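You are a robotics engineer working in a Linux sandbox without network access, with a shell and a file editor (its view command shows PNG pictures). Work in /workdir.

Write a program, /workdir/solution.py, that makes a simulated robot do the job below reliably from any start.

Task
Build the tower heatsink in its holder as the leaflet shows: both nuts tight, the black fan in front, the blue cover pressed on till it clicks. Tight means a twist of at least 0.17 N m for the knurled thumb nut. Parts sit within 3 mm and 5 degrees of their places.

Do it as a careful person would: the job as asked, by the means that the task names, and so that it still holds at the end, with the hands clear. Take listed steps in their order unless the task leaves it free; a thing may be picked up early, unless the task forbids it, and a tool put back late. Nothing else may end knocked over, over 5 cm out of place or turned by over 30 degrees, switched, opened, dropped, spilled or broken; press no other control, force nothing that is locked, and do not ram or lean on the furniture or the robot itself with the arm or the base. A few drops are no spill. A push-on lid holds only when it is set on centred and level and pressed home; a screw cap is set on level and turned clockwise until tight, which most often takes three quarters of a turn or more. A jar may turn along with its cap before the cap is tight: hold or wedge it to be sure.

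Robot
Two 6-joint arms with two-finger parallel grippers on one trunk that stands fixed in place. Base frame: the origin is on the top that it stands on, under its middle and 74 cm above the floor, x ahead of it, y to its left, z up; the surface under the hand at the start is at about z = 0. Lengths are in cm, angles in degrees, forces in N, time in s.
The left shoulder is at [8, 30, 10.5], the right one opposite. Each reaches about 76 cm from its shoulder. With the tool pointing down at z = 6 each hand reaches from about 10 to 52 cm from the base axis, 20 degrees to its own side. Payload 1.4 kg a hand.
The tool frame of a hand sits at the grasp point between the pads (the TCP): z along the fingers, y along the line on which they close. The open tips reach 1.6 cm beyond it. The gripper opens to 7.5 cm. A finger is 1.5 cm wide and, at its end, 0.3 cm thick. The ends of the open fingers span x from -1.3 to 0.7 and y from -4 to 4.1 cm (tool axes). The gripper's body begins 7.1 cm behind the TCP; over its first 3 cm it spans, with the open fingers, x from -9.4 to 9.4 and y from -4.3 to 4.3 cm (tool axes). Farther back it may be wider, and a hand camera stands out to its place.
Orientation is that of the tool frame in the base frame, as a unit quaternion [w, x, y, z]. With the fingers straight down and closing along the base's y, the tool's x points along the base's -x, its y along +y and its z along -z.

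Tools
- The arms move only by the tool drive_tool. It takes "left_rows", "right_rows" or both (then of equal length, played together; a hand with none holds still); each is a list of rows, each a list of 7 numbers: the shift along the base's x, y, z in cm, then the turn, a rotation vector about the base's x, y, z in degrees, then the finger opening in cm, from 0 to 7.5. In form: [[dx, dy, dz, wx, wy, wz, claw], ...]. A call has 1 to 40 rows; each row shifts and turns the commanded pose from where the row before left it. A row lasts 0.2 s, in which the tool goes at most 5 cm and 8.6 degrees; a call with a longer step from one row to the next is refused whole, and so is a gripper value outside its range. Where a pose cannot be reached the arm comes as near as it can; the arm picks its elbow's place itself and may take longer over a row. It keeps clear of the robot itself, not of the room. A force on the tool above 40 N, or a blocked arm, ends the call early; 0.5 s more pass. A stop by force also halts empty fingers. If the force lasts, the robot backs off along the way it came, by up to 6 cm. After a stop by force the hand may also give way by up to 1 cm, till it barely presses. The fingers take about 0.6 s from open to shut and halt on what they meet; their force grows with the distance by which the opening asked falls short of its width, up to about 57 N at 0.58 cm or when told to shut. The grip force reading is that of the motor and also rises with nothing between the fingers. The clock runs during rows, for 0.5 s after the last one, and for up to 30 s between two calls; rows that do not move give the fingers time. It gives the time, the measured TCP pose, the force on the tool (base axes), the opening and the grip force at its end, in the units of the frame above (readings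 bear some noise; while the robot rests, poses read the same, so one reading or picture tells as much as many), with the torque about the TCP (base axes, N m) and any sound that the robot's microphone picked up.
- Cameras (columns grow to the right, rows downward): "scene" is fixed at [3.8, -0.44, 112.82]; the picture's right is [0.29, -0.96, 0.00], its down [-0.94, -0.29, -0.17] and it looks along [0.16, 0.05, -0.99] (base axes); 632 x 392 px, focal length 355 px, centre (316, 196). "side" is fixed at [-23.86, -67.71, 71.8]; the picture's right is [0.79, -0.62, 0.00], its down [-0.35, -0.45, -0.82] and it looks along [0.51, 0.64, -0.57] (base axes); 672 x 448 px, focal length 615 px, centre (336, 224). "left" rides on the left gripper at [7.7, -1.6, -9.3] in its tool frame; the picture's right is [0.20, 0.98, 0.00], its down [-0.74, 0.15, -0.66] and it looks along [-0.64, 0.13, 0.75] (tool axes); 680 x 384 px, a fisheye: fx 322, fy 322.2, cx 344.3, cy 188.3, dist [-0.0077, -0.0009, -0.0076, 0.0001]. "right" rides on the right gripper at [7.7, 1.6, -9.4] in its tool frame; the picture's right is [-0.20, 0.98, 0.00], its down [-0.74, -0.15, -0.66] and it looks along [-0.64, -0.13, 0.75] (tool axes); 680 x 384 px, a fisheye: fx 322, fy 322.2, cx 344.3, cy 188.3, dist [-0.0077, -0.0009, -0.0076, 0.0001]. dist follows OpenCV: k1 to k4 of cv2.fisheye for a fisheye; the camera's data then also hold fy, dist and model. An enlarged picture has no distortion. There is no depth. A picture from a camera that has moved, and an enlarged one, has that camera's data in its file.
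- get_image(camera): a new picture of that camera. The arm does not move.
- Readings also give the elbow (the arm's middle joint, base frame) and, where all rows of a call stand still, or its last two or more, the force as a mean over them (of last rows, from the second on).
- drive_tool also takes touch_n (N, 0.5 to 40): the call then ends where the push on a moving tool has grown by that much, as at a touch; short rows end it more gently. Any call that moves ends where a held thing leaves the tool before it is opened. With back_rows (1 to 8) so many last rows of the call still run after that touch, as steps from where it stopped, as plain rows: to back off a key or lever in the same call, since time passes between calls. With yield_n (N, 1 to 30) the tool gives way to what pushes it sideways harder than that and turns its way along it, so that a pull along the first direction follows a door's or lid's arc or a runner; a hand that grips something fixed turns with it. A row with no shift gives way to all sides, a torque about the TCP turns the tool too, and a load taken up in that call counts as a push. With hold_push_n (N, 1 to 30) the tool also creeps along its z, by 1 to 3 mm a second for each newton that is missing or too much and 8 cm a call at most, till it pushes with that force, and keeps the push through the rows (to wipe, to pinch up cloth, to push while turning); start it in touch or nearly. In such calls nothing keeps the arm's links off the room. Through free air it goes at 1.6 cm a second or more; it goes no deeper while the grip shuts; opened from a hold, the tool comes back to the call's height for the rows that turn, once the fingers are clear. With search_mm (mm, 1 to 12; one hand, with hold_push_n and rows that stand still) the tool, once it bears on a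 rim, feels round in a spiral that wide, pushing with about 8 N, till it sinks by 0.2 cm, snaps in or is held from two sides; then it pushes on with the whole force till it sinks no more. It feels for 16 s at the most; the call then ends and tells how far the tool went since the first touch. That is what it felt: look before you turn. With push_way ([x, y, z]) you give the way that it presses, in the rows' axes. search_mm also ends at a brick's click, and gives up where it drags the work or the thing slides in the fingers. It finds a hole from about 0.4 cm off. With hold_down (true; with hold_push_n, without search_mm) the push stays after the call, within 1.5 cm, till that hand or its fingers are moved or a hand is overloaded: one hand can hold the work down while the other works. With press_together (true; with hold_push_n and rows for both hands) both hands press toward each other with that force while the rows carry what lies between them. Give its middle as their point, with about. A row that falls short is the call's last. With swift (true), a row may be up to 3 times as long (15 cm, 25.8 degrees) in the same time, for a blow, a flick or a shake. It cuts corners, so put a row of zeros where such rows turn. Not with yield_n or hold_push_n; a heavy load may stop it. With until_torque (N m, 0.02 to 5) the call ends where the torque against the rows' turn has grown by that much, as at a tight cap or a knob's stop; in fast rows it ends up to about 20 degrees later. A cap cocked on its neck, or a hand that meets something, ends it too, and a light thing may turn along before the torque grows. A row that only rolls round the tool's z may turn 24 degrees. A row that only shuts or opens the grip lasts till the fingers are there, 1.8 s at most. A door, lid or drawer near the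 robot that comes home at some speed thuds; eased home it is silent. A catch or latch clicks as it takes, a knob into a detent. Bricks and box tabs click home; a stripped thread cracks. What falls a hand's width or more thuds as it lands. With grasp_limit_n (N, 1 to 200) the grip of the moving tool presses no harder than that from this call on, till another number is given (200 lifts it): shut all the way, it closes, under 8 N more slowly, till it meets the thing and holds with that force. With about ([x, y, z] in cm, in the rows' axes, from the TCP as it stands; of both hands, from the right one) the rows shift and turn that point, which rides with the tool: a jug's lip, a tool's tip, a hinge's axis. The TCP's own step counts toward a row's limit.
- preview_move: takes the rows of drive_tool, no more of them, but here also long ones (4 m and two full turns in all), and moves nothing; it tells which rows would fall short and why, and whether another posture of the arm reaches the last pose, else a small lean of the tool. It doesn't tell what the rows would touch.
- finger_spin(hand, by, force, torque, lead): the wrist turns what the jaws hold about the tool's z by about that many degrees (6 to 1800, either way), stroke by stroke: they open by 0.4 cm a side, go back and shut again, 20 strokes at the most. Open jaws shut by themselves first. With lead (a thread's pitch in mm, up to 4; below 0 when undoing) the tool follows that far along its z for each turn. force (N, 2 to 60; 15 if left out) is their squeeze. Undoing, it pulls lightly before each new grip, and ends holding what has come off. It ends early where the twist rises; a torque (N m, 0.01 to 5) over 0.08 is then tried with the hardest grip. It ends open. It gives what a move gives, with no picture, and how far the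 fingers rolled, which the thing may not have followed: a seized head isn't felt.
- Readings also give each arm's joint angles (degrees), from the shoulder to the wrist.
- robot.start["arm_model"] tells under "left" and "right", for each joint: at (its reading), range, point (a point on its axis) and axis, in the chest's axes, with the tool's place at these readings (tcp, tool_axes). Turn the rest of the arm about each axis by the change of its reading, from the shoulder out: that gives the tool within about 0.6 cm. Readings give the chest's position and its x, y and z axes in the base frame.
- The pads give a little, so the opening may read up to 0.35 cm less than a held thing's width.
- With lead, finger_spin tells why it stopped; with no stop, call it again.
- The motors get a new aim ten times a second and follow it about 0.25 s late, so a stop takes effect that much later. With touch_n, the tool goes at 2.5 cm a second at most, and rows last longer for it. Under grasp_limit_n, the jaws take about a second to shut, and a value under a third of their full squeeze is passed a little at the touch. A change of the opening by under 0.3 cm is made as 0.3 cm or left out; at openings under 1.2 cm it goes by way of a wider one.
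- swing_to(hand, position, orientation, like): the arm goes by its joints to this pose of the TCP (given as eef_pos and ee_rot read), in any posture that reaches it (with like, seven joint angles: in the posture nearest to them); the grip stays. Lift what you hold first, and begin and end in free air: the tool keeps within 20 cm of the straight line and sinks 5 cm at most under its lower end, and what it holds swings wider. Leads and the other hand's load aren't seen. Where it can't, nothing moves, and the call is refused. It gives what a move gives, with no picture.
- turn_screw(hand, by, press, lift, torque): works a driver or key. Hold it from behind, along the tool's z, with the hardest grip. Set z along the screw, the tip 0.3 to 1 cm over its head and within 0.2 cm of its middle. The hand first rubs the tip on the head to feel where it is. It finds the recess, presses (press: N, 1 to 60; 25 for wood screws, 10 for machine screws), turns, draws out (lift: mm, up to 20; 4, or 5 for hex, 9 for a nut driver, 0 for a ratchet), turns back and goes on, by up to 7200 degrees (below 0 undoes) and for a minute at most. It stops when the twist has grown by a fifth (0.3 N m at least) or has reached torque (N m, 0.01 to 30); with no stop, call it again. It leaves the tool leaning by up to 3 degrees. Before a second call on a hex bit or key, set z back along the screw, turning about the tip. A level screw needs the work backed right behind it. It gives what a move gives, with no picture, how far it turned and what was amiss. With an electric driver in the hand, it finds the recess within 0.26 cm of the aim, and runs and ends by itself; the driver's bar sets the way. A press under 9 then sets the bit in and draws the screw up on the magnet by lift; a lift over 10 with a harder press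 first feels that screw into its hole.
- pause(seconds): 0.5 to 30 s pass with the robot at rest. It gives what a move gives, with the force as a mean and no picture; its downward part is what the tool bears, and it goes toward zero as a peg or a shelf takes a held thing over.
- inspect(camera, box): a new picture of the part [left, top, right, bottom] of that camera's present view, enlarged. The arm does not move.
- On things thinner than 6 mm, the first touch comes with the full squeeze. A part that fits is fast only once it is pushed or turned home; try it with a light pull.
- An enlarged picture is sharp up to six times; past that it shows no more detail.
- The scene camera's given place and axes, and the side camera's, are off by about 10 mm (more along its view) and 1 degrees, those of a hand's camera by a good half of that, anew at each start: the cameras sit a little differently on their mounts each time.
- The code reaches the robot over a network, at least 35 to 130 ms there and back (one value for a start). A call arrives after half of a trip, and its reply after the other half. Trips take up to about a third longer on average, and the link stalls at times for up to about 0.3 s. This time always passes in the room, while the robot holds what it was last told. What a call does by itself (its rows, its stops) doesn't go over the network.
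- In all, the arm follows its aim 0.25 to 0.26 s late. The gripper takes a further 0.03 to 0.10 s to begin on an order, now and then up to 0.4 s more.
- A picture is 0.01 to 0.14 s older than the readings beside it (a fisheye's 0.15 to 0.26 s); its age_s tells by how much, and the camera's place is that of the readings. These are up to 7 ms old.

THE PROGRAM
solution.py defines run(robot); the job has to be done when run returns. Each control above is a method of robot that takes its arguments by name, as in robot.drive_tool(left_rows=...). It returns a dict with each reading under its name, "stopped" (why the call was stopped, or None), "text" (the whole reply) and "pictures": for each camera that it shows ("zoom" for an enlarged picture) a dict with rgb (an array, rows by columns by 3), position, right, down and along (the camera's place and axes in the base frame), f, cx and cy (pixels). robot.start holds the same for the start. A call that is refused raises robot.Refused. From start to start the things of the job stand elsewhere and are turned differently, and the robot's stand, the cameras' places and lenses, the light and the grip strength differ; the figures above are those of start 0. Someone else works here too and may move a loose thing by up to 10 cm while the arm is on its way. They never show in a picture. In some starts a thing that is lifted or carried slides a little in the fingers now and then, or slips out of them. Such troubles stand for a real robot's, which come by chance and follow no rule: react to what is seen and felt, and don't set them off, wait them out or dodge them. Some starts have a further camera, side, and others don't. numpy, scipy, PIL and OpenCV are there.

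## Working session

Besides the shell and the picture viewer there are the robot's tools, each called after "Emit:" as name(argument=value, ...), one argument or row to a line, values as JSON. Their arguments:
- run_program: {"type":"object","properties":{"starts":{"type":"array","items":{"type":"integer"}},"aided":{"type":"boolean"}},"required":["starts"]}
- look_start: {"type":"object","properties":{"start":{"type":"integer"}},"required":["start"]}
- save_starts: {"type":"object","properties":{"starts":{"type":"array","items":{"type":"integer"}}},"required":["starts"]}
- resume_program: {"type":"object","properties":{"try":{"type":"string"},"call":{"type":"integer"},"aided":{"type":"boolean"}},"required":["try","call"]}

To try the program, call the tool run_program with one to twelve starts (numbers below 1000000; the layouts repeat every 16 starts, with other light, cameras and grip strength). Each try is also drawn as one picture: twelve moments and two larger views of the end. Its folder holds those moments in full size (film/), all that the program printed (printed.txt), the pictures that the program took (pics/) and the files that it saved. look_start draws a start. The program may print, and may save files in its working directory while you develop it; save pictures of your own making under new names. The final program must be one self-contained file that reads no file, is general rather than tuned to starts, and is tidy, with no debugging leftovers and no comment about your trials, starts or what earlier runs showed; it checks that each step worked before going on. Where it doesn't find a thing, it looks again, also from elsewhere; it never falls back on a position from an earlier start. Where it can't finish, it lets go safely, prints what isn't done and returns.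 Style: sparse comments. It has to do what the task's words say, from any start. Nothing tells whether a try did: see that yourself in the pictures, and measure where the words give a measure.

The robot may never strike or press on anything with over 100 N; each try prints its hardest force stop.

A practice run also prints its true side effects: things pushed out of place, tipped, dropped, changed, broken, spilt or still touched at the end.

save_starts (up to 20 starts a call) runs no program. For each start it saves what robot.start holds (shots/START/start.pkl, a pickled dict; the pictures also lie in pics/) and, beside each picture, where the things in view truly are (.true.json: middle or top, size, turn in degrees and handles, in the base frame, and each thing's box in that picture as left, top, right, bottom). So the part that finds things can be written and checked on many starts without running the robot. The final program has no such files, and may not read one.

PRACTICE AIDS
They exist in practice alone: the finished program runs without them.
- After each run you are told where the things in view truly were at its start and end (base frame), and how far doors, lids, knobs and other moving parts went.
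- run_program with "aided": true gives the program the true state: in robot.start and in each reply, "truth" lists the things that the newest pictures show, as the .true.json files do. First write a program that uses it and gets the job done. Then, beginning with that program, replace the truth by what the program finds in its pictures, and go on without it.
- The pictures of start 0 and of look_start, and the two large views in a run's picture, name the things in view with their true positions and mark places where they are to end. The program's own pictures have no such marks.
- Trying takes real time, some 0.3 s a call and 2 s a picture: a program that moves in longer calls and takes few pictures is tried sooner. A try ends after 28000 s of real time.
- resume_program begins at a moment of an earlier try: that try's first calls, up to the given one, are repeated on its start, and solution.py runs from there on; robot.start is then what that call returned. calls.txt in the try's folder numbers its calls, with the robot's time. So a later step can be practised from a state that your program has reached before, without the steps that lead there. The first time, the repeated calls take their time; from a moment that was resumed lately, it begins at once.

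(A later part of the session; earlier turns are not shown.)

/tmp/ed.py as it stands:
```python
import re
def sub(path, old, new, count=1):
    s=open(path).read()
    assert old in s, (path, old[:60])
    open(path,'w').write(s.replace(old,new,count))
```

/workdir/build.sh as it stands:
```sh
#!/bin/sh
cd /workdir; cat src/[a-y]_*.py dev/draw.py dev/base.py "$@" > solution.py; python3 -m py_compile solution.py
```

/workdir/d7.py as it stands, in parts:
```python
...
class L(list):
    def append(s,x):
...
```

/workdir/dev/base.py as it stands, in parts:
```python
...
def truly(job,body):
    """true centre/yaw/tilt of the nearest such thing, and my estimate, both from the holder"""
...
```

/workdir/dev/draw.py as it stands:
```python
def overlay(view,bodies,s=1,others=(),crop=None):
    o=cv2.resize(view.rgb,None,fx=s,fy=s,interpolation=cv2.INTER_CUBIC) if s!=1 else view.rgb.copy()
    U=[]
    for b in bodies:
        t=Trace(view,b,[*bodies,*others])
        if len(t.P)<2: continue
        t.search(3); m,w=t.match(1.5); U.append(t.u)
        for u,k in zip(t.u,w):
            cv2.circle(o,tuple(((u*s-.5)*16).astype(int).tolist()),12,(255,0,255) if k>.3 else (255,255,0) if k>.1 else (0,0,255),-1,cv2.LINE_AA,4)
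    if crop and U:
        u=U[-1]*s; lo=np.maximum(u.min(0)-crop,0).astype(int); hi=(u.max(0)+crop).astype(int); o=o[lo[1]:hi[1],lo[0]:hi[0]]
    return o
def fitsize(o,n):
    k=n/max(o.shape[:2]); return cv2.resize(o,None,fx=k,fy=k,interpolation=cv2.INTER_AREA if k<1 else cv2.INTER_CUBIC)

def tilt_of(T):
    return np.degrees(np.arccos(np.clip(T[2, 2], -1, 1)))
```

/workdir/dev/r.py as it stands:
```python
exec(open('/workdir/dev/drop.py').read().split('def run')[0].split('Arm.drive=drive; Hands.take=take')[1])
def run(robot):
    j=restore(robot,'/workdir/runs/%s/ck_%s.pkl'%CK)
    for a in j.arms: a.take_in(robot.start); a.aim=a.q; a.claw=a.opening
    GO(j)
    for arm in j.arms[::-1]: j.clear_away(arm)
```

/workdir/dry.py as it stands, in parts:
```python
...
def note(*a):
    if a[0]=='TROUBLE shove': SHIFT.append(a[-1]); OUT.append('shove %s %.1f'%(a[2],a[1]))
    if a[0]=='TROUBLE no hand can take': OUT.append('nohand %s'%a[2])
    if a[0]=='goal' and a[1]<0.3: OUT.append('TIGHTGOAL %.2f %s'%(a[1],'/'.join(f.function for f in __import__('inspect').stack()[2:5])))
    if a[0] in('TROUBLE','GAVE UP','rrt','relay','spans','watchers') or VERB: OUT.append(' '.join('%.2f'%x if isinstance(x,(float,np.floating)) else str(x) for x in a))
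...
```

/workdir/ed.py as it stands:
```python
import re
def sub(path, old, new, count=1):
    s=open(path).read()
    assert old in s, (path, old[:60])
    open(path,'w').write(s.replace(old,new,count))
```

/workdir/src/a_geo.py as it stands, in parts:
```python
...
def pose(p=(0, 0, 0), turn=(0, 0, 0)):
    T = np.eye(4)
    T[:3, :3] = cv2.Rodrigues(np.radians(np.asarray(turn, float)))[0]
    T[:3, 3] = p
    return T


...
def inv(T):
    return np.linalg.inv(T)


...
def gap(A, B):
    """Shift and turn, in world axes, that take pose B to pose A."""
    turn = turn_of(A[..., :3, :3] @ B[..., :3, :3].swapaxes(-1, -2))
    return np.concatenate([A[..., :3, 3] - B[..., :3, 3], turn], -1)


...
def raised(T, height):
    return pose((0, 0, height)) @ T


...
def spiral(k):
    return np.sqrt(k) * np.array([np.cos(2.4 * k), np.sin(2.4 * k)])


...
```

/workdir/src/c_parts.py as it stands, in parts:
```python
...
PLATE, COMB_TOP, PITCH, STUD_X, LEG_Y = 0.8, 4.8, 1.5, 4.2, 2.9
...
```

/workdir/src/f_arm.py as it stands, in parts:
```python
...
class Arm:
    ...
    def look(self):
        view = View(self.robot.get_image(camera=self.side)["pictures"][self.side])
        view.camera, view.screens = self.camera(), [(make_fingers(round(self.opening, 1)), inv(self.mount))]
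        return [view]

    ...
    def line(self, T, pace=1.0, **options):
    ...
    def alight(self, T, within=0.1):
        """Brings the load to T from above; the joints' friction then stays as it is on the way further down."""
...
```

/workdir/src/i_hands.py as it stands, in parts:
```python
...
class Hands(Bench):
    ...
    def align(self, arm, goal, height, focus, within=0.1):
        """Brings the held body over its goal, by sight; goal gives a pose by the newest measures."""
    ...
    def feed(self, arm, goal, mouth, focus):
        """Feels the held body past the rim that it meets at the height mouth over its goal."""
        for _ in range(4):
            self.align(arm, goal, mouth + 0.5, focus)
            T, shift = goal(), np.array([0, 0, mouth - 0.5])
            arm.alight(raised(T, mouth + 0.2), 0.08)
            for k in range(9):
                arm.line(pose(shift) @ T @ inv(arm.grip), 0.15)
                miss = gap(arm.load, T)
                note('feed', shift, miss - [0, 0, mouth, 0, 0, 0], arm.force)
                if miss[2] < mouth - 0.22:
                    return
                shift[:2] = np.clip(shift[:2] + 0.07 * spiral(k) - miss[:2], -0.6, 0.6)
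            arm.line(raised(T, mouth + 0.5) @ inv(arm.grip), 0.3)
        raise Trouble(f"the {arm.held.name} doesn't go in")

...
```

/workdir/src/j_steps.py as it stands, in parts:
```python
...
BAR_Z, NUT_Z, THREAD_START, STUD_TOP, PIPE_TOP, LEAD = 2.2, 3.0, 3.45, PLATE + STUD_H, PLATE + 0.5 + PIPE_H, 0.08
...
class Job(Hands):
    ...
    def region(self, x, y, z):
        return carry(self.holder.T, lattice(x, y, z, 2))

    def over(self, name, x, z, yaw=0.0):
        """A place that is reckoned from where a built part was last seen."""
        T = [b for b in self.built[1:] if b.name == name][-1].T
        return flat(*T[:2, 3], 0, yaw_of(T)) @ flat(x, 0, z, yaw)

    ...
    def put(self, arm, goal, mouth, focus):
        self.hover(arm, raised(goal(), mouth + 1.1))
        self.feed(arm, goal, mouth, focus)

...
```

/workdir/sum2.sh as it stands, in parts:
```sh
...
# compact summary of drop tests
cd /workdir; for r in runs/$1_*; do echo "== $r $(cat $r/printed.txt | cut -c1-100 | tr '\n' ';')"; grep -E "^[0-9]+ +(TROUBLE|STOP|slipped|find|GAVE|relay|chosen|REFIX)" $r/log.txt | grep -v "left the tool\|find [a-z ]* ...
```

View /workdir/runs/070_start68/film.png

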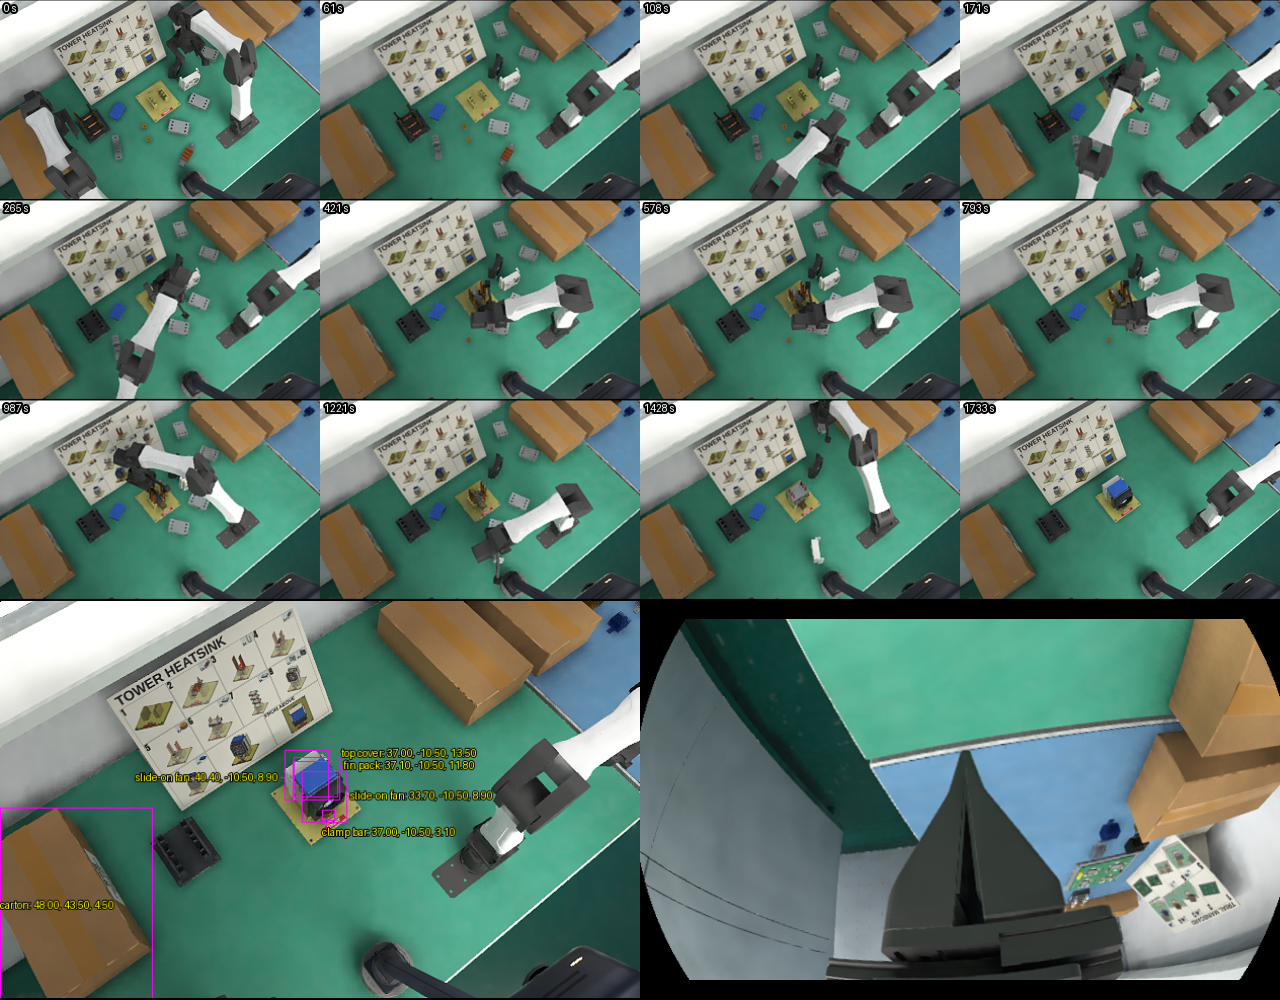

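```bash
cd /workdir && awk '$1>=385 && $1<=492' runs/070_start67/log.txt | grep -v "goal\|fix" | sed 's/np.float64//g' | cut -c1-150 | awk '/stroke/{n++; if(n%4!=1 && n<28) next} {print}' | head -60
```

```text
385 study nut 0.89 0.89 [-0.03  0.01 -0.   -0.    0.    0.  ]
387 study nut 0.83 0.83 [ 0.07 -0.05  0.    0.   -0.    0.  ]
390 grasp miss [ 0.02  0.07  0.23  0.24 -0.22 -0.18]
391 width 1.95 2.16
393 grip nut 0.59 [ 0.04 -0.03 -0.05 -0.03  0.   -0.  ] 0.61 [ 0.09 -0.01 -0.12 -0.1   0.35 -0.  ]
393 CHECKPOINT held7 t=753 real=877 cpu=80 rss=303
393 rrt 5 2.20
399 grip nut 0.45 [ 0.08 -0.01 -0.12  0.04  0.03  0.  ] 0.46 [ 0.13 -0.   -0.19  0.32  0.37  0.01]
399 align [-0.05  0.09 -0.01  0.21  0.48 -0.21] 
406 feed [ 0.    0.   -0.05] [-0.02  0.02 -0.21  0.2  -0.17  0.05] [ 3.46  1.93 10.8 ]
407 feed [ 0.02 -0.02 -0.05] [-0.03  0.02 -0.21  0.2  -0.17  0.05] [ 3.32  1.65 10.29]
408 feed [-0.    0.02 -0.05] [-0.04  0.05 -0.21  0.18 -0.06  0.05] [-1.28 -0.84  5.48]
409 feed [ 0.05 -0.13 -0.05] [ 0.01 -0.05 -0.2   0.29 -0.05 -0.06] [2.27 1.19 8.71]
410 feed [ 0.12  0.02 -0.05] [ 0.   -0.01 -0.21  0.02  0.14 -0.06] [-2.02 -0.96  5.15]
411 feed [-0.02  0.   -0.05] [-0.04  0.02 -0.19  0.14  0.16  0.05] [2.83 1.53 8.81]
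412 feed [ 0.15 -0.1  -0.05] [ 0.01 -0.08 -0.2   0.13  0.16 -0.18] [-0.79 -0.22  5.86]
413 feed [ 0.09  0.14 -0.05] [-0.08  0.1  -0.2   0.11  0.28  0.04] [-2.06 -1.42  4.94]
414 feed [ 0.08 -0.12 -0.05] [-0.02 -0.05 -0.2   0.27  0.07 -0.07] [2.82 1.8  9.05]
419 grip nut 0.44 [ 0.09 -0.01 -0.13  0.05  0.02  0.  ] 0.45 [ 0.16  0.01 -0.23  0.29  0.6   0.01]
419 align [-0.03 -0.13 -0.03 -0.23  0.02 -0.09] 
428 feed [ 0.    0.   -0.05] [-0.02 -0.06 -0.18  0.13 -0.16 -0.13] [3.37 2.01 8.82]
429 feed [ 0.02  0.06 -0.05] [-0.02 -0.05 -0.2   0.12 -0.05 -0.13] [-0.8  -0.39  5.69]
430 feed [-0.02  0.15 -0.05] [-0.06  0.09 -0.18  0.11 -0.04 -0.13] [-0.42 -0.86  4.69]
431 feed [ 0.06 -0.04 -0.05] [ 0.   -0.03 -0.19  0.13 -0.16 -0.13] [0.93 0.59 7.42]
432 feed [ 0.13  0.09 -0.05] [ 0.    0.01 -0.2   0.09  0.07 -0.13] [-2.   -0.95  4.72]
433 feed [-0.01  0.05 -0.05] [-0.01 -0.02 -0.19  0.13 -0.16 -0.13] [3.41 1.98 9.04]
434 feed [ 0.13 -0.02 -0.05] [ 0.02 -0.06 -0.2   0.11 -0.05 -0.24] [-1.74 -0.89  5.09]
435 feed [ 0.07  0.21 -0.05] [-0.03  0.02 -0.2  -0.04  0.16 -0.13] [-1.58 -1.01  3.62]
436 feed [ 0.01  0.02 -0.05] [-0.01 -0.06 -0.17  0.11 -0.05 -0.24] [2.91 1.81 7.31]
442 grip nut 0.43 [ 0.08 -0.01 -0.13  0.09 -0.04  0.01] 0.43 [ 0.14  0.   -0.21  0.26  0.36  0.01]
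442 align [-0.07 -0.06 -0.07 -0.12  0.14  0.15] 
447 feed [ 0.    0.   -0.05] [-0.04 -0.03 -0.16 -0.03  0.06  0.07] [1.44 1.   5.57]
448 feed [ 0.04  0.03 -0.05] [-0.04 -0.03 -0.16 -0.03  0.06  0.07] [1.49 0.9  5.39]
449 feed [ 0.02  0.12 -0.05] [-0.06 -0.   -0.17 -0.03  0.07  0.07] [2.52 1.44 6.81]
450 feed [ 0.09  0.02 -0.05] [-0.04 -0.04 -0.17 -0.03  0.06  0.07] [0.85 0.55 5.37]
451 feed [ 0.2   0.16 -0.05] [-0.04 -0.02 -0.19 -0.08  0.4   0.2 ] [-2.53 -1.46  2.64]
452 feed [ 0.11  0.15 -0.05] [-0.07  0.04 -0.19 -0.08  0.4   0.2 ] [-1.57 -1.46  2.85]
453 feed [ 0.31  0.03 -0.05] [ 0.05 -0.04 -0.18 -0.35  0.58 -0.05] [-3.16 -1.36  0.46]
454 feed [ 0.22  0.23 -0.05] [-0.03  0.08 -0.15 -0.22  0.5   0.2 ] [2.12 1.01 5.31]
455 feed [ 0.16 -0.01 -0.05] [ 0.   -0.05 -0.18 -0.08  0.4   0.06] [2.81 1.51 6.7 ]
460 grip nut 0.42 [ 0.08 -0.01 -0.12  0.1  -0.03  0.01] 0.44 [ 0.17 -0.   -0.23  0.63  0.75  0.02]
460 align [ 0.02 -0.05  0.1  -0.    0.04 -0.18] 
467 feed [ 0.    0.   -0.05] [-0.01 -0.08 -0.23  0.13 -0.13 -0.06] [3.41 2.15 9.54]
471 TROUBLE the nut slipped out of the fingers
473 slipped at [ 40.66 -11.2    3.45]
475 seated nut 0.21 0.57 [ 0.68 -0.51 -0.34  0.64  0.9  -0.  ] 
478 seated nut 0.14 0.14 [ 0.07  0.22 -0.02 -1.06  0.39  0.  ] 
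480 grasp miss [ 0.05 -0.03 -0.02  0.2  -0.21  0.38]
481 width 0.34 2.16
490 find nut ((0.5160262896899832), array([ 29.92, -11.34]))
490 rrt 3 2.20
```

```bash
cd /workdir && awk '$1>=215 && $1<=312' runs/070_start68/log.txt | grep -v "goal" | sed 's/np.float64//g' | cut -c1-150 | awk '/feed/{n++; if(n%3!=1) next} {print}' | head -60
```

```text
215 study nut 0.81 0.81 [-0.04 -0.02  0.    0.    0.   -0.  ]
217 grasp miss [-0.04 -0.   -0.07  0.05  0.24 -0.14]
218 width 2.08 2.16
220 grip nut 0.63 [ 0.03 -0.01  0.   -0.   -0.08 -0.  ] 0.71 [-0.09 -0.03  0.03  0.29 -4.12  0.16]
220 SLID
220 CHECKPOINT held6 t=386 real=404 cpu=68 rss=318
227 grip nut 0.48 [-0.    0.02 -0.03  0.04 -0.29  0.03] 0.49 [ 0.03  0.02 -0.11  0.12 -1.03  0.07]
227 fix right 0.23 0.57 [-0.03  0.01 -0.04 -0.14 -0.   -0.02]
227 align [ 0.05 -0.01  0.08 -0.12 -0.46  0.25] 
230 feed [ 0.    0.   -0.05] [ 0.22 -0.11 -0.12 -0.45 -1.02 -0.37] [-1.35  0.    4.49]
233 feed [-0.45  0.01 -0.05] [ 0.02  0.02 -0.09 -0.35 -1.61 -0.2 ] [1.04 1.23 1.84]
236 feed [-0.42 -0.08 -0.05] [ 0.04 -0.04 -0.09 -0.18 -1.63 -0.39] [0.25 1.46 2.17]
241 grip nut 0.47 [ 0.    0.02 -0.03  0.02 -0.03  0.02] 0.49 [ 0.1   0.03 -0.11 -0.03  1.52 -0.02]
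241 fix right 0.08 0.57 [ 0.01  0.02  0.01 -0.12 -0.09 -0.02]
241 align [-0.04  0.06  0.01  0.31  0.99  0.44] 
248 feed [ 0.    0.   -0.05] [ 0.3  -0.11 -0.11 -0.1  -1.16 -0.01] [-2.26  0.79  5.44]
251 feed [-0.56 -0.16 -0.05] [ 0.08  0.04 -0.12  0.44 -1.82  0.28] [0.74 1.67 3.25]
254 feed [-0.54 -0.27 -0.05] [ 0.1  -0.02 -0.12  0.47 -1.83  0.17] [0.03 2.   2.99]
259 grip nut 0.49 [ 0.01  0.02 -0.04  0.04 -0.16  0.03] 0.52 [ 0.06  0.03 -0.14  0.24 -0.85  0.14]
259 fix right 0.07 0.56 [-0.   -0.01  0.01 -0.04 -0.09  0.05]
259 align [-0.03  0.03  0.11 -0.33  0.05 -0.06] 
262 feed [ 0.    0.   -0.05] [ 0.25 -0.08 -0.11 -0.03 -0.94 -0.01] [-2.68  0.19  6.13]
265 feed [-0.46 -0.14 -0.05] [ 0.12 -0.03 -0.1   0.51 -1.75  0.16] [0.67 2.06 3.02]
268 feed [-0.53 -0.21 -0.05] [ 0.08 -0.06 -0.1   0.51 -1.75  0.16] [0.74 1.85 2.92]
273 grip nut 0.49 [-0.    0.02 -0.02  0.04 -0.22  0.03] 0.52 [ 0.05  0.03 -0.16  0.25 -1.54  0.15]
273 fix right 0.07 0.58 [ 0.02  0.01  0.01  0.   -0.04 -0.03]
273 align [-0.07  0.04  0.12 -0.31 -0.   -0.08] 
280 feed [ 0.    0.   -0.05] [ 0.21 -0.   -0.12 -0.43 -0.61  0.24] [-1.74 -0.36  4.97]
283 feed [-0.51 -0.21 -0.05] [ 0.01  0.03 -0.12  0.03 -1.62  0.16] [0.71 1.64 2.49]
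286 feed [-0.4  -0.38 -0.05] [ 0.02 -0.08 -0.11  0.19 -1.53  0.08] [-0.89  2.03  2.69]
289 TROUBLE the nut doesn't go in
290 grip nut 0.65 [-0.01  0.    0.01  0.   -0.08  0.  ] 0.65 [-0.06 -0.    0.08 -0.07 -0.56 -0.04]
294 grip nut 0.48 [ 0.    0.02 -0.03  0.02 -0.16  0.01] 0.52 [ 0.07  0.03 -0.15  0.08 -0.88  0.04]
294 fix right 0.07 0.57 [ 0.02 -0.05  0.02 -0.02 -0.01 -0.1 ]
294 align [-0.07  0.04  0.02  0.11  0.21  0.02] 
297 feed [ 0.    0.   -0.05] [ 0.22 -0.1  -0.12 -0.6  -1.22 -0.14] [-2.49 -0.53  5.95]
300 feed [-0.5  -0.04 -0.05] [ 0.07  0.09 -0.11 -0.56 -1.69 -0.11] [0.39 0.4  3.48]
303 feed [-0.51 -0.3  -0.05] [ 0.07 -0.08 -0.1   0.11 -2.05 -0.16] [0.78 1.66 2.54]
310 grip nut 0.49 [ 0.01  0.02 -0.05  0.03 -0.19  0.02] 0.51 [ 0.03  0.03 -0.12  0.14 -1.44  0.08]
310 fix right 0.06 0.58 [ 0.02 -0.03 -0.02 -0.04  0.05 -0.01]
310 align [-0.06 -0.    0.05 -0.02  0.32  0.02] 
```

```bash
cd /workdir && grep -n "def spiral" -A4 src/a_geo.py; cat > /tmp/f.py <<'E'
import glob,re,sys,collections
import numpy as np
want=sys.argv[1]
for f in sorted(glob.glob('runs/0[4-9]*/log.txt')):
    if int(f[5:8])<48: continue
    cur=None; seq=[]; out=[]
    for l in open(f):
        w=l.split()
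        if len(w)<3: continue
        if w[1]=='grip': cur=w[2]
        if w[1]=='align' and seq and seq[-1]!='|': seq.append('|')
        if w[1]=='feed' and cur==want:
            v=[float(x) for x in re.findall(r'\[(.*?)\]',l)[1].split()]; seq.append(v[2])
            if v[2]<-.22:
                n=sum(x!='|' for x in seq); prev=[x for x in seq[:-1] if x!='|']
                out.append('%d:%s%.2f'%(n,'%.2f>'%np.median(prev) if prev else '',v[2])); seq=[]
    if out: print(f[5:-8].replace('_start','/'),' '.join(out).replace('-0.','-.'),end=' | ')
E
python3 /tmp/f.py nut
```

```text
102:def spiral(k):
103-    return np.sqrt(k) * np.array([np.cos(2.4 * k), np.sin(2.4 * k)])
104-
105-
106-def tiles(low, high, size):
048/27 1:-.40 1:-.38 | 048/28 3:-.08>-.39 5:-.12>-.44 | 048/29 2:-.17>-.36 1:-.47 | 048/30 3:-.15>-.37 1:-.42 | 048/32 2:-.12>-.24 1:-.47 | 053/27 1:-.41 16:-.16>-.24 | 053/31 5:-.18>-.39 1:-.42 | 053/33 2:-.18>-.38 1:-.47 | 053/39 10:0.02>-.42 1:-.44 | 053/45 1:-.40 1:-.42 | 054/34 1:-.45 1:-.27 | 054/35 3:-.16>-.42 1:-.43 | 054/36 1:-.42 1:-.48 | 054/37 1:-.43 1:-.35 | 054/38 1:-.39 1:-.45 | 054/40 33:-.08>-.37 10:-.15>-.49 | 055/41 1:-.38 10:-.15>-.44 | 055/42 1:-.39 | 055/43 2:-.12>-.37 1:-.49 | 055/44 1:-.46 1:-.42 | 055/46 1:-.42 1:-.50 | 055/47 3:-.13>-.42 1:-.39 | 056/1 1:-.49 37:-.11>-.48 | 056/5 1:-.39 1:-.47 | 056/6 3:-.10>-.27 1:-.47 | 057/1 1:-.39 10:-.15>-.53 | 057/4 1:-.40 1:-.47 | 057/7 1:-.41 1:-.49 | 058/48 4:-.16>-.45 1:-.54 | 058/50 3:-.12>-.34 1:-.45 | 058/51 1:-.41 1:-.34 | 058/52 1:-.41 19:-.17>-.50 | 058/53 2:-.12>-.38 1:-.49 | 059/1 4:-.11>-.41 1:-.47 | 059/51 11:-.03>-.42 | 059/6 10:-.01>-.46 10:-.10>-.43 | 062/54 1:-.40 1:-.43 | 062/55 1:-.52 1:-.48 | 062/56 1:-.32 1:-.50 | 062/57 3:-.11>-.42 1:-.45 | 062/58 1:-.41 1:-.47 | 062/59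 1:-.45 1:-.46 | 064/62 10:-.05>-.42 1:-.46 | 064/63 12:-.04>-.36 1:-.46 | 064/64 3:-.12>-.26 1:-.41 | 064/65 1:-.49 1:-.44 | 067/10 1:-.39 1:-.47 | 067/12 3:-.12>-.30 1:-.44 | 067/14 10:-.04>-.48 1:-.45 | 067/5 39:-.04>-.45 1:-.34 | 067/8 1:-.27 1:-.48 | 070/66 11:-.17>-.39 1:-.31 | 070/67 10:-.09>-.41 28:-.19>-.23 1:-.44 | 070/68 72:-.11>-.28 1:-.48 | 070/69 1:-.33 1:-.47 | 070/70 2:-.13>-.39 1:-.46 | 070/71 3:-.18>-.30 10:-.13>-.49 | 
```

```bash
cd /workdir && for p in base pipe bar pack cover; do echo "== $p"; python3 /tmp/f.py $p | tr ' ' '\n' | grep ":" | python3 -c "
import sys,collections,numpy as np
L=[l.strip() for l in sys.stdin]
print(sorted(collections.Counter(int(l.split(':')[0]) for l in L).items()))
z=[float(l.split(':')[1].split('>')[-1]) for l in L]; print(np.percentile(z,[5,50,90,97,100]).round(2),[l for l in L if float(l.split(':')[1].split('>')[-1])>-.27])"; done; awk '$1>=310 && $1<=345' runs/070_start68/log.txt | grep "feed\|stroke" | cut -c1-110 | tail -14
```

```text
== base
[(1, 66), (2, 2), (3, 1), (5, 1), (9, 1), (10, 1)]
[-0.45 -0.38 -0.3  -0.25 -0.24] ['1:-.26', '1:-.25', '1:-.25', '9:-.11>-.25', '1:-.24']
== pipe
[(1, 201), (2, 1), (29, 1)]
[-0.67 -0.5  -0.38 -0.29 -0.25] ['1:-.25']
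== bar
[(1, 57), (4, 1), (6, 1)]
[-0.62 -0.49 -0.35 -0.3  -0.26] ['1:-.26']
== pack
[(1, 215)]
[-0.64 -0.52 -0.44 -0.4  -0.36] []
== cover
[(1, 49)]
[-0.63 -0.56 -0.47 -0.4  -0.3 ] []
320 feed [-0.24  0.14 -0.05] [ 0.13 -0.03 -0.1  -0.63 -1.41 -0.05] [-0.64 -1.41  3.83]
321 feed [-0.42  0.21 -0.05] [-0.    0.1  -0.06 -0.36 -1.34 -0.1 ] [-0.05 -1.4   0.88]
322 feed [-0.41  0.01 -0.05] [ 0.01  0.05 -0.08 -0.35 -1.45 -0.21] [0.09 0.95 3.87]
323 feed [-0.35  0.06 -0.05] [ 0.03  0.04 -0.08 -0.32 -1.45 -0.32] [ 0.   -0.74  1.65]
324 feed [-0.52 -0.01 -0.05] [-0.08  0.03 -0.11 -0.13 -1.48 -0.15] [0.53 1.68 3.47]
325 feed [-0.31 -0.12 -0.05] [ 0.03 -0.08 -0.09 -0.07 -1.49 -0.36] [-1.5   2.19  4.27]
326 feed [-0.38  0.12 -0.05] [-0.01  0.03 -0.1  -0.33 -1.31 -0.19] [-0.49 -1.86  1.49]
327 feed [-0.46 -0.07 -0.05] [-0.02  0.01 -0.09 -0.24 -1.47 -0.18] [0.58 1.27 2.31]
340 feed [ 0.    0.   -0.05] [ 0.15 -0.15 -0.12 -0.32 -0.83  0.03] [-2.63 -0.24  6.02]
341 feed [-0.15  0.15 -0.05] [ 0.12 -0.06 -0.12 -0.51 -1.16  0.1 ] [-1.13 -0.83  4.66]
342 feed [-0.33  0.25 -0.05] [ 0.03  0.07 -0.11 -0.54 -1.37  0.11] [ 0.25 -0.41  3.36]
343 feed [-0.34  0.09 -0.05] [ 0.09 -0.02 -0.12 -0.41 -1.39  0.03] [0.1  1.04 3.71]
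344 feed [-0.36  0.2  -0.05] [ 0.04  0.07 -0.12 -0.4  -1.39  0.03] [-0.53 -1.7   2.93]
345 feed [-0.53  0.1  -0.05] [-0.04  0.1  -0.11 -0.2  -1.53  0.09] [1.34 0.92 3.21]
```

```bash
cd /workdir && python3 - <<'E'
exec(open('/workdir/ed.py').read())
sub('src/i_hands.py','''        for _ in range(4):
            self.align(arm, goal, mouth + 0.5, focus)
            T, shift = goal(), np.array([0, 0, mouth - 0.5])
            arm.alight(raised(T, mouth + 0.2), 0.08)
            for k in range(9):
                arm.line(pose(shift) @ T @ inv(arm.grip), 0.15)
                miss = gap(arm.load, T)
                note('feed', shift, miss - [0, 0, mouth, 0, 0, 0], arm.force)
                if miss[2] < mouth - 0.22:
                    return
                shift[:2] = np.clip(shift[:2] + 0.07 * spiral(k) - miss[:2], -0.6, 0.6)
            arm.line(raised(T, mouth + 0.5) @ inv(arm.grip), 0.3)
''','''        rims = []
        for attempt in range(14):
            if attempt in (0, 1, 6, 10):
                self.align(arm, goal, mouth + 0.5, focus)
            T, shift = pose((*0.08 * spiral(max(attempt - 1, 0)), 0)) @ goal(), np.array([0, 0, mouth - 0.5])
            arm.alight(raised(T, mouth + 0.2), 0.08)
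            for k in range(4 if attempt else 5):
                arm.line(pose(shift) @ T @ inv(arm.grip), 0.15)
                miss = gap(arm.load, T)
                note('feed', shift, miss - [0, 0, mouth, 0, 0, 0], arm.force, attempt)
                if miss[2] < min(mouth - 0.22, np.median(rims or mouth) - 0.1):
                    return
                rims.append(miss[2])
                shift[:2] = np.clip(shift[:2] + 0.07 * spiral(k) - miss[:2], -0.6, 0.6)
            arm.line(raised(T, mouth + 0.5) @ inv(arm.grip), 0.3)
''')
E
cat > /tmp/g.py <<'E'
CK=('070_start68','held6')
def GO(j):
    arm=j.right; x=-STUD_X; low,high=arm.grasp.span
    start=lambda:j.over("bar",x,THREAD_START,high-4)
    for n in range(6):
        try:
            j.put(arm,start,STUD_TOP-THREAD_START,j.region((x-1.5,x+1.5),(-1.5,1.5),(3,5.5)))
            arm.line(raised(start(),-0.1)@inv(arm.grip),.15); arm.look(); note('IN',gap(arm.load,start()),truly(j,arm.held))
            arm.line(raised(start(),1.5)@inv(arm.grip),.15)
        except Trouble as e: note('TROUBLE',e)
E
./build.sh dev/r.py /tmp/g.py; grep -n "held6" runs/070_start68/log.txt;  grep -n "held7" runs/070_start67/log.txt
```

```text
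130:220 CHECKPOINT held6 t=386 real=404 cpu=68 rss=318
224:393 CHECKPOINT held7 t=753 real=877 cpu=80 rss=303
292:522 CHECKPOINT held7 t=979 real=1162 cpu=147 rss=350
```

Emit:
resume_program(
  try="070_start68",
  call=220,
  aided=true,
)

```text
start 68: the program ran to its end; ended at 512 s after 82 calls; force stops 0; side effects: none; picture: runs/071_start68/film.png
truly, at the start (base frame, cm): copper base block middle [10.8, -5.9, 1.6], turned 22.0 degrees; looped heat pipe middle [40.6, 18.5, 7.0], turned -90.0 degrees; looped heat pipe middle [44.4, 18.5, 7.0], turned -90.0 degrees; looped heat pipe middle [48.4, 18.5, 7.0], turned -90.0 degrees; clamp bar middle [30.4, 15.5, 0.9], turned 66.0 degrees; fin pack middle [21.8, -10.2, 1.0], turned 40.0 degrees; fin pack middle [25.6, -24.5, 1.0], turned -152.0 degrees; fin pack middle [41.7, -44.2, 1.0], turned 30.0 degrees; fin pack middle [60.5, -41.9, 1.0], turned 159.0 degrees; slide-on fan middle [44.2, -26.0, 4.2], turned -62.0 degrees; slide-on fan middle [35.3, -26.9, 4.2], turned -95.0 degrees; knurled thumb nut middle [30.8, 1.3, 0.7], turned -63.0 degrees; knurled thumb nut middle [25.0, 3.2, 0.7], turned 169.0 degrees; top cover middle [43.5, 6.6, 0.7], turned -63.0 degrees; carton middle [48.0, 43.5, 4.5], turned 0.0 degrees; carton middle [48.0, -59.5, 4.5], turned 0.0 degrees
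truly, at the end (base frame, cm): copper base block middle [37.0, -10.5, 2.4], turned 90.0 degrees; looped heat pipe middle [38.6, -10.5, 7.6], turned -90.0 degrees; looped heat pipe middle [37.0, -10.5, 7.6], turned -90.0 degrees; looped heat pipe middle [35.5, -10.5, 7.6], turned -90.0 degrees; clamp bar middle [37.1, -10.5, 3.1], turned -91.0 degrees; fin pack middle [21.8, -10.2, 1.0], turned 40.0 degrees; fin pack middle [25.6, -24.5, 1.0], turned -152.0 degrees; fin pack middle [41.7, -44.2, 1.0], turned 30.0 degrees; fin pack middle [60.5, -41.9, 1.0], turned 159.0 degrees; slide-on fan middle [44.2, -26.0, 4.2], turned -62.0 degrees; slide-on fan middle [35.3, -26.9, 4.2], turned -95.0 degrees; knurled thumb nut middle [30.8, 1.3, 0.7], turned -63.0 degrees; knurled thumb nut middle [25.0, 3.2, 0.7], turned 169.0 degrees; top cover middle [43.5, 6.6, 0.7], turned -63.0 degrees; carton middle [48.0, 43.5, 4.5], turned 0.0 degrees
```

```bash
cd /workdir && grep "feed\|IN\|grip\|TROU" runs/071_start68/log.txt | cut -c1-150; cat > /tmp/g.py <<'E'
CK=('070_start67','held7a')
def GO(j):
    arm=j.right; x=STUD_X; low,high=arm.grasp.span
    start=lambda:j.over("bar",x,THREAD_START,high-4)
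    for n in range(6):
        try:
            j.put(arm,start,STUD_TOP-THREAD_START,j.region((x-1.5,x+1.5),(-1.5,1.5),(3,5.5)))
            arm.line(raised(start(),-0.1)@inv(arm.grip),.15); arm.look(); note('IN',gap(arm.load,start()),truly(j,arm.held))
            arm.line(raised(start(),1.5)@inv(arm.grip),.15)
        except Trouble as e: note('TROUBLE',e)
E
grep "CHECKPOINT step06" runs/070_start67/log.txt
```

```text
226 grip nut 0.06 [-0.05  0.03 -0.03  0.04  0.05  0.03] 0.18 [ 0.06  0.09  0.26  0.55 -1.67  0.33]
235 feed [ 0.    0.   -0.05] [-0.04 -0.03 -0.55 -0.03  0.01  0.08] [ 0.08 -0.36  0.8 ] 0
237 IN [-0.01 -0.02 -0.19 -0.1   0.03 -0.06] TRUE [-6.2 11.8  0.7] yaw -63.0 tilt 0 | mine [-4.19 -0.08  3.89] 74.2 0.1
242 grip nut 0.12 [ 0.01  0.07  0.02  0.1  -0.03  0.08] 0.18 [-0.06  0.09  0.26  0.5  -0.99  0.29]
247 feed [ 0.    0.   -0.05] [ 0.04  0.02 -0.53  0.25 -0.09  0.03] [-0.15  0.32  0.57] 0
249 IN [-0.04  0.03 -0.16  0.15 -0.07  0.01] TRUE [-6.2 11.8  0.7] yaw -63.0 tilt 0 | mine [-4.18 -0.03  3.91] 74.2 0.2
254 grip nut 0.06 [ 0.01  0.03  0.01  0.04 -0.02  0.03] 0.21 [-0.01  0.15  0.26  0.88 -0.92  0.51]
257 feed [ 0.    0.   -0.05] [ 0.02 -0.06 -0.55  0.07 -0.06 -0.15] [ 0.3  -0.28  1.12] 0
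259 IN [ 0.01 -0.07 -0.11  0.08 -0.06 -0.15] TRUE [-6.2 11.8  0.7] yaw -63.0 tilt 0 | mine [-4.18 -0.12  3.97] 74.1 0.1
264 grip nut 0.13 [ 0.06  0.09  0.1   0.12 -0.07  0.09] 0.21 [ 0.14  0.12  0.15  0.86 -1.07  0.5 ]
267 feed [ 0.    0.   -0.05] [ 0.01 -0.07 -0.45  0.26  0.1   0.11] [ 0.01 -0.4   0.54] 0
269 IN [-0.   -0.08 -0.01  0.16  0.12  0.09] TRUE [-6.2 11.8  0.7] yaw -63.0 tilt 0 | mine [-4.15 -0.14  4.07] 74.3 0.2
275 grip nut 0.05 [-0.06  0.   -0.05  0.    0.06  0.  ] 0.21 [ 0.04  0.12  0.33  0.72 -1.29  0.42]
282 feed [ 0.    0.   -0.05] [ 0.03 -0.05 -0.51  0.06 -0.11  0.1 ] [-0.23  0.61  0.97] 0
284 IN [ 0.06 -0.03 -0.09  0.05 -0.22  0.11] TRUE [-6.2 11.8  0.7] yaw -63.0 tilt 0 | mine [-4.13 -0.09  3.99] 74.4 0.2
289 grip nut 0.13 [ 0.06  0.06  0.04  0.09 -0.08  0.07] 0.21 [ 0.05  0.13  0.14  0.78 -0.93  0.45]
294 feed [ 0.    0.   -0.05] [ 0.05  0.05 -0.55 -0.41  0.36 -0.  ] [-0.13  0.02  1.15] 0
296 IN [ 0.01  0.   -0.18 -0.41  0.36 -0.  ] TRUE [-6.2 11.8  0.7] yaw -63.0 tilt 0 | mine [-4.17 -0.05  3.89] 74.2 0.5
382 CHECKPOINT step06 t=733 real=861 cpu=77 rss=303
```

```bash
cd /workdir && sed -i 's/a.claw=a.opening/a.claw=0 if a.held else a.opening/' dev/r.py && cat > /tmp/g.py <<'E'
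CK=('070_start68','held6')
def GO(j):
    arm=j.right; x=-STUD_X; low,high=arm.grasp.span
    start=lambda:j.over("bar",x,THREAD_START,high-4)
    for n in range(6):
        try:
            j.put(arm,start,STUD_TOP-THREAD_START,j.region((x-1.5,x+1.5),(-1.5,1.5),(3,5.5)))
            arm.line(raised(start(),-0.1)@inv(arm.grip),.15); arm.look(); note('IN',gap(arm.load,start()),truly(j,arm.held))
            arm.line(raised(start(),1.5)@inv(arm.grip),.15); arm.look(); note('UP',gap(arm.load,start()),truly(j,arm.held))
        except Trouble as e: note('TROUBLE',e)
E
./build.sh dev/r.py /tmp/g.py
```

```text
(no output)
```

Emit:
resume_program(
  try="070_start68",
  call=220,
  aided=true,
)

```text
start 68: the program ran to its end; ended at 691 s after 210 calls; force stops 0; side effects: none; picture: runs/072_start68/film.png
truly, at the start (base frame, cm): copper base block middle [10.8, -5.9, 1.6], turned 22.0 degrees; looped heat pipe middle [40.6, 18.5, 7.0], turned -90.0 degrees; looped heat pipe middle [44.4, 18.5, 7.0], turned -90.0 degrees; looped heat pipe middle [48.4, 18.5, 7.0], turned -90.0 degrees; clamp bar middle [30.4, 15.5, 0.9], turned 66.0 degrees; fin pack middle [21.8, -10.2, 1.0], turned 40.0 degrees; fin pack middle [25.6, -24.5, 1.0], turned -152.0 degrees; fin pack middle [41.7, -44.2, 1.0], turned 30.0 degrees; fin pack middle [60.5, -41.9, 1.0], turned 159.0 degrees; slide-on fan middle [44.2, -26.0, 4.2], turned -62.0 degrees; slide-on fan middle [35.3, -26.9, 4.2], turned -95.0 degrees; knurled thumb nut middle [30.8, 1.3, 0.7], turned -63.0 degrees; knurled thumb nut middle [25.0, 3.2, 0.7], turned 169.0 degrees; top cover middle [43.5, 6.6, 0.7], turned -63.0 degrees; carton middle [48.0, 43.5, 4.5], turned 0.0 degrees;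 carton middle [48.0, -59.5, 4.5], turned 0.0 degrees
truly, at the end (base frame, cm): copper base block middle [37.0, -10.5, 2.4], turned 90.0 degrees; looped heat pipe middle [38.4, -10.5, 7.6], turned -90.0 degrees; looped heat pipe middle [37.0, -10.5, 7.6], turned -90.0 degrees; looped heat pipe middle [35.5, -10.5, 7.6], turned -90.0 degrees; clamp bar middle [37.1, -10.5, 3.1], turned -89.0 degrees; fin pack middle [21.8, -10.2, 1.0], turned 40.0 degrees; fin pack middle [25.6, -24.5, 1.0], turned -152.0 degrees; fin pack middle [41.7, -44.2, 1.0], turned 30.0 degrees; fin pack middle [60.5, -41.9, 1.0], turned 159.0 degrees; slide-on fan middle [44.2, -26.0, 4.2], turned -62.0 degrees; slide-on fan middle [35.3, -26.9, 4.2], turned -95.0 degrees; knurled thumb nut middle [32.8, -10.5, 4.1], turned -62.0 degrees; knurled thumb nut middle [25.0, 3.2, 0.7], turned 169.0 degrees; top cover middle [43.5, 6.6, 0.7], turned -63.0 degrees; carton middle [48.0, 43.5, 4.5], turned 0.0 degrees
```

```bash
cd /workdir && grep "feed\|IN\|UP\|grip\|TROU" runs/072_start68/log.txt | cut -c1-140 | awk '/feed/{if($NF==last && !/\[ 0.    0.   -0.05\]/){keep=$0; next} } {if(keep&&/IN/)print keep; keep=""; last=$NF; print}'
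```

```text
226 grip nut 0.50 [-0.01  0.01 -0.    0.01 -0.13  0.01] 0.52 [ 0.05  0.03 -0.12  0.   -0.62  0.  ]
229 feed [ 0.    0.   -0.05] [ 0.15 -0.05 -0.15  0.04 -0.71 -0.28] [-1.21 -0.13  3.52] 0
236 grip nut 0.55 [-0.02  0.01  0.    0.03 -0.24  0.02] 0.56 [ 0.05  0.02 -0.12  0.23 -0.99  0.14]
245 feed [ 0.    0.   -0.05] [-0.03  0.01 -0.23  0.3  -0.32  0.04] [-1.76  0.36  3.56] 1
247 IN [-0.02  0.01  0.19  0.28 -0.31  0.15] TRUE [-4.2  0.   4.5] yaw -62.0 tilt 5 | mine [-4.21 -0.05  4.27] 74.4 0.4
249 UP [ 0.    0.1   1.39  0.05 -0.16  0.2 ] TRUE [-4.1  0.   5.6] yaw -62.0 tilt 4 | mine [-4.19  0.05  5.47] 74.4 0.2
255 grip nut 0.54 [-0.02  0.01 -0.    0.05 -0.26  0.04] 0.55 [ 0.01  0.01 -0.05  0.33 -0.51  0.19]
258 feed [ 0.    0.   -0.05] [ 0.24 -0.08 -0.16 -0.52 -1.34 -0.13] [-2.97 -0.35  6.01] 0
267 grip nut 0.54 [-0.    0.01 -0.02  0.04 -0.2   0.03] 0.56 [ 0.    0.02 -0.08  0.11 -1.41  0.06]
272 feed [ 0.    0.   -0.05] [ 0.23 -0.05 -0.12 -0.37 -0.97 -0.01] [-2.41  0.11  5.78] 1
279 feed [ 0.    0.   -0.05] [ 0.29 -0.08 -0.15 -0.26 -0.99  0.02] [-2.69  0.53  6.25] 2
286 feed [ 0.    0.   -0.05] [ 0.36 -0.03 -0.12 -0.11 -1.13 -0.16] [-2.22  0.8   6.07] 3
297 feed [ 0.    0.   -0.05] [ 0.25 -0.03 -0.12 -0.58 -0.69  0.05] [-2.06  0.09  5.45] 4
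304 feed [ 0.    0.   -0.05] [ 0.12 -0.06 -0.17 -0.3  -0.5  -0.01] [-3.84  0.1   6.93] 5
314 grip nut 0.51 [-0.01  0.02 -0.02  0.04 -0.26  0.03] 0.55 [ 0.06  0.03 -0.13  0.19 -0.63  0.11]
323 feed [ 0.    0.   -0.05] [ 0.25 -0.09 -0.12 -0.25 -0.95 -0.02] [-2.86  0.03  6.37] 6
330 feed [ 0.    0.   -0.05] [ 0.21 -0.09 -0.14 -0.73 -0.75  0.07] [-2.01 -0.98  5.11] 7
337 feed [ 0.    0.   -0.05] [ 0.32 -0.07 -0.18 -0.37 -1.4  -0.28] [-3.11  0.37  7.23] 8
350 feed [ 0.    0.   -0.05] [ 0.24 -0.01 -0.12 -0.27 -1.06 -0.02] [-2.52  0.    6.33] 9
358 grip nut 0.52 [-0.02  0.01  0.    0.04 -0.25  0.03] 0.55 [ 0.05  0.03 -0.14  0.17 -1.31  0.1 ]
363 feed [ 0.    0.   -0.05] [ 0.1  -0.05 -0.44  0.04 -0.27 -0.  ] [-0.01 -0.16  0.31] 10
365 IN [-0.04  0.05 -0.12 -0.06 -0.    0.09] TRUE [-4.2  0.   4.1] yaw -62.0 tilt 0 | mine [-4.23 -0.02  3.95] 74.5 0.1
367 UP [-0.08  0.15  1.17  0.33  0.52  0.3 ] TRUE [-4.1 -0.1  5.4] yaw -63.0 tilt 1 | mine [-4.26  0.08  5.24] 74.7 0.6
372 grip nut 0.53 [ 0.05  0.02 -0.    0.02 -0.15  0.01] 0.54 [ 0.16  0.02 -0.13  0.65  0.79  0.35]
375 feed [ 0.    0.   -0.05] [-0.   -0.02 -0.42  0.26 -0.06  0.2 ] [0.21 0.57 0.07] 0
377 IN [ 0.01 -0.04 -0.1   0.12 -0.04  0.29] TRUE [-4.2 -0.1  4.1] yaw -63.0 tilt 0 | mine [-4.2  -0.08  3.97] 74.4 0.1
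379 UP [-0.02  0.08  1.34  0.18  0.07  0.18] TRUE [-4.2 -0.1  5.5] yaw -63.0 tilt 0 | mine [-4.23  0.04  5.41] 74.3 0.2
383 grip nut 0.50 [ 0.07  0.02 -0.04  0.05 -0.09  0.03] 0.53 [ 0.13  0.02 -0.14  0.63 -0.39  0.36]
390 feed [ 0.    0.   -0.05] [ 0.03 -0.01 -0.46 -0.01  0.02  0.16] [-0.06  0.07 -0.33] 0
392 IN [ 0.03 -0.03 -0.03 -0.15 -0.18  0.14] TRUE [-4.2  0.   4.1] yaw -63.0 tilt 0 | mine [-4.19 -0.08  4.04] 74.4 0.2
394 UP [ 0.03 -0.02  1.34  0.16  0.11  0.1 ] TRUE [-4.2  0.   5.5] yaw -63.0 tilt 0 | mine [-4.2  -0.08  5.42] 74.3 0.2
398 grip nut 0.52 [ 0.06  0.02 -0.04  0.09 -0.16  0.07] 0.56 [ 0.12  0.03 -0.15  0.5  -0.98  0.29]
405 feed [ 0.    0.   -0.05] [ 0.12 -0.06 -0.17 -0.44 -1.29  0.11] [-2.63  0.04  5.07] 0
406 feed [-0.12  0.06 -0.05] [ 0.02 -0.04 -0.34 -0.42 -1.18  0.11] [-0.23 -0.81 -0.13] 0
408 IN [ 0.06 -0.08 -0.01 -0.21 -0.74  0.04] TRUE [-4.2 -0.1  4.1] yaw -63.0 tilt 0 | mine [-4.16 -0.11  4.07] 74.3 0.8
410 UP [ 0.05  0.11  1.56 -0.05 -0.5   0.08] TRUE [-4.1  0.   5.7] yaw -63.0 tilt 0 | mine [-4.16  0.07  5.64] 74.3 0.5
415 grip nut 0.50 [ 0.06  0.02 -0.02  0.05 -0.12  0.04] 0.52 [ 0.14  0.03 -0.15  0.23 -0.5   0.13]
420 feed [ 0.    0.   -0.05] [ 0.16 -0.1  -0.22 -0.07 -0.44  0.06] [-5.83  2.05  9.14] 0
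422 feed [-0.33  0.19 -0.05] [-0.07  0.15 -0.34 -0.41 -0.6   0.33] [ 0.71 -0.27  0.56] 0
424 IN [ 0.05 -0.02 -0.06 -0.12 -0.06  0.04] TRUE [-4.2 -0.1  4.1] yaw -62.0 tilt 0 | mine [-4.14 -0.11  4.02] 74.9 0.1
426 UP [-0.    0.17  1.2   0.41  0.45  0.17] TRUE [-4.2  0.   5.3] yaw -62.0 tilt 1 | mine [-4.19  0.07  5.28] 75.1 0.6
```

```bash
cd /workdir && for f in runs/0[4-7]*/log.txt; do n=${f:5:3}; [ $((10#$n)) -ge 48 ] && grep -B1 "SLID" $f | grep "grip nut" | sed "s|^|${f:5:11} |; s/  */ /g"; done | cut -c1-150; echo; grep -h "grip nut" runs/0[5-7]*/log.txt | python3 -c "
import sys,re,numpy as np
R=[]
for l in sys.stdin:
    a,b=[[float(x) for x in s.split()] for s in re.findall(r'\[(.*?)\]',l)]; f=float(l.split()[3]); s=float(l.split(']')[1].split()[0]); R.append([f,s]+a+b)
R=np.array(R); R=R[R[:,0]>.3]; np.set_printoptions(precision=2,suppress=True,linewidth=200); print(len(R)); print(np.percentile(R,[2,16,50,84,98],axis=0))"
```

```text
057_start7/ 282 grip nut 0.37 [-0.01 0.1 -0.09 -0.08 -0. 0.17] 0.51 [ 0.22 0.03 -0.48 -0.61 -0. 0.31]
058_start51 453 grip nut 0.18 [ 0.04 0.04 -0.03 0.02 -0. 0.06] 0.49 [ 0.13 0.24 -0.18 0.02 -0. 0.51]
058_start51 473 grip nut 0.39 [ 0.05 0.02 0.13 -0.01 0.06 -0. ] 0.51 [-0.08 -0.02 0.35 -0.07 0.49 -0. ]
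059_start6/ 365 grip nut 0.49 [-0.05 0.02 0.01 0.02 0.27 -0.01] 0.66 [-0.03 -0.01 0.07 0.72 4.13 -0.39]
067_start8/ 376 grip nut 0.33 [-0.01 0.03 0.06 -0.03 0.12 -0.03] 0.46 [-0.19 0.04 0.27 -0.22 2.41 -0.17]
070_start68 220 grip nut 0.63 [ 0.03 -0.01 0. -0. -0.08 -0. ] 0.71 [-0.09 -0.03 0.03 0.29 -4.12 0.16]

297
[[ 0.39  0.4  -0.06 -0.03 -0.09 -0.05 -0.25 -0.03 -0.11 -0.04 -0.2  -0.35 -3.22 -0.4 ]
 [ 0.44  0.46 -0.02 -0.02 -0.04 -0.03 -0.12 -0.01 -0.04 -0.02 -0.11 -0.14 -1.34 -0.02]
 [ 0.5   0.52  0.02  0.    0.    0.    0.02  0.    0.02 -0.01  0.    0.09  0.21  0.01]
 [ 0.64  0.67  0.08  0.01  0.04  0.05  0.17  0.02  0.11  0.01  0.07  0.38  0.77  0.16]
 [ 0.75  0.77  0.13  0.02  0.08  0.14  0.32  0.07  0.17  0.03  0.16  0.87  1.66  0.41]]
```

```bash
cd /workdir && python3 - <<'E'
import cv2,numpy as np
a=cv2.imread('runs/070_start68/dbg/0220_grip.jpg'); b=cv2.imread('runs/072_start68/dbg/0236_grip.jpg'); c=cv2.imread('runs/070_start67/dbg/0399_grip.jpg')
print(a.shape,b.shape)
cv2.imwrite('v/a.png',np.hstack([cv2.resize(a[120:290,260:430],(450,450),interpolation=cv2.INTER_CUBIC),cv2.resize(b[:,680:],(450,450)),cv2.resize(c[:,680:],(450,450))]))
E
```

```text
(384, 680, 3) (680, 1360, 3)
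```

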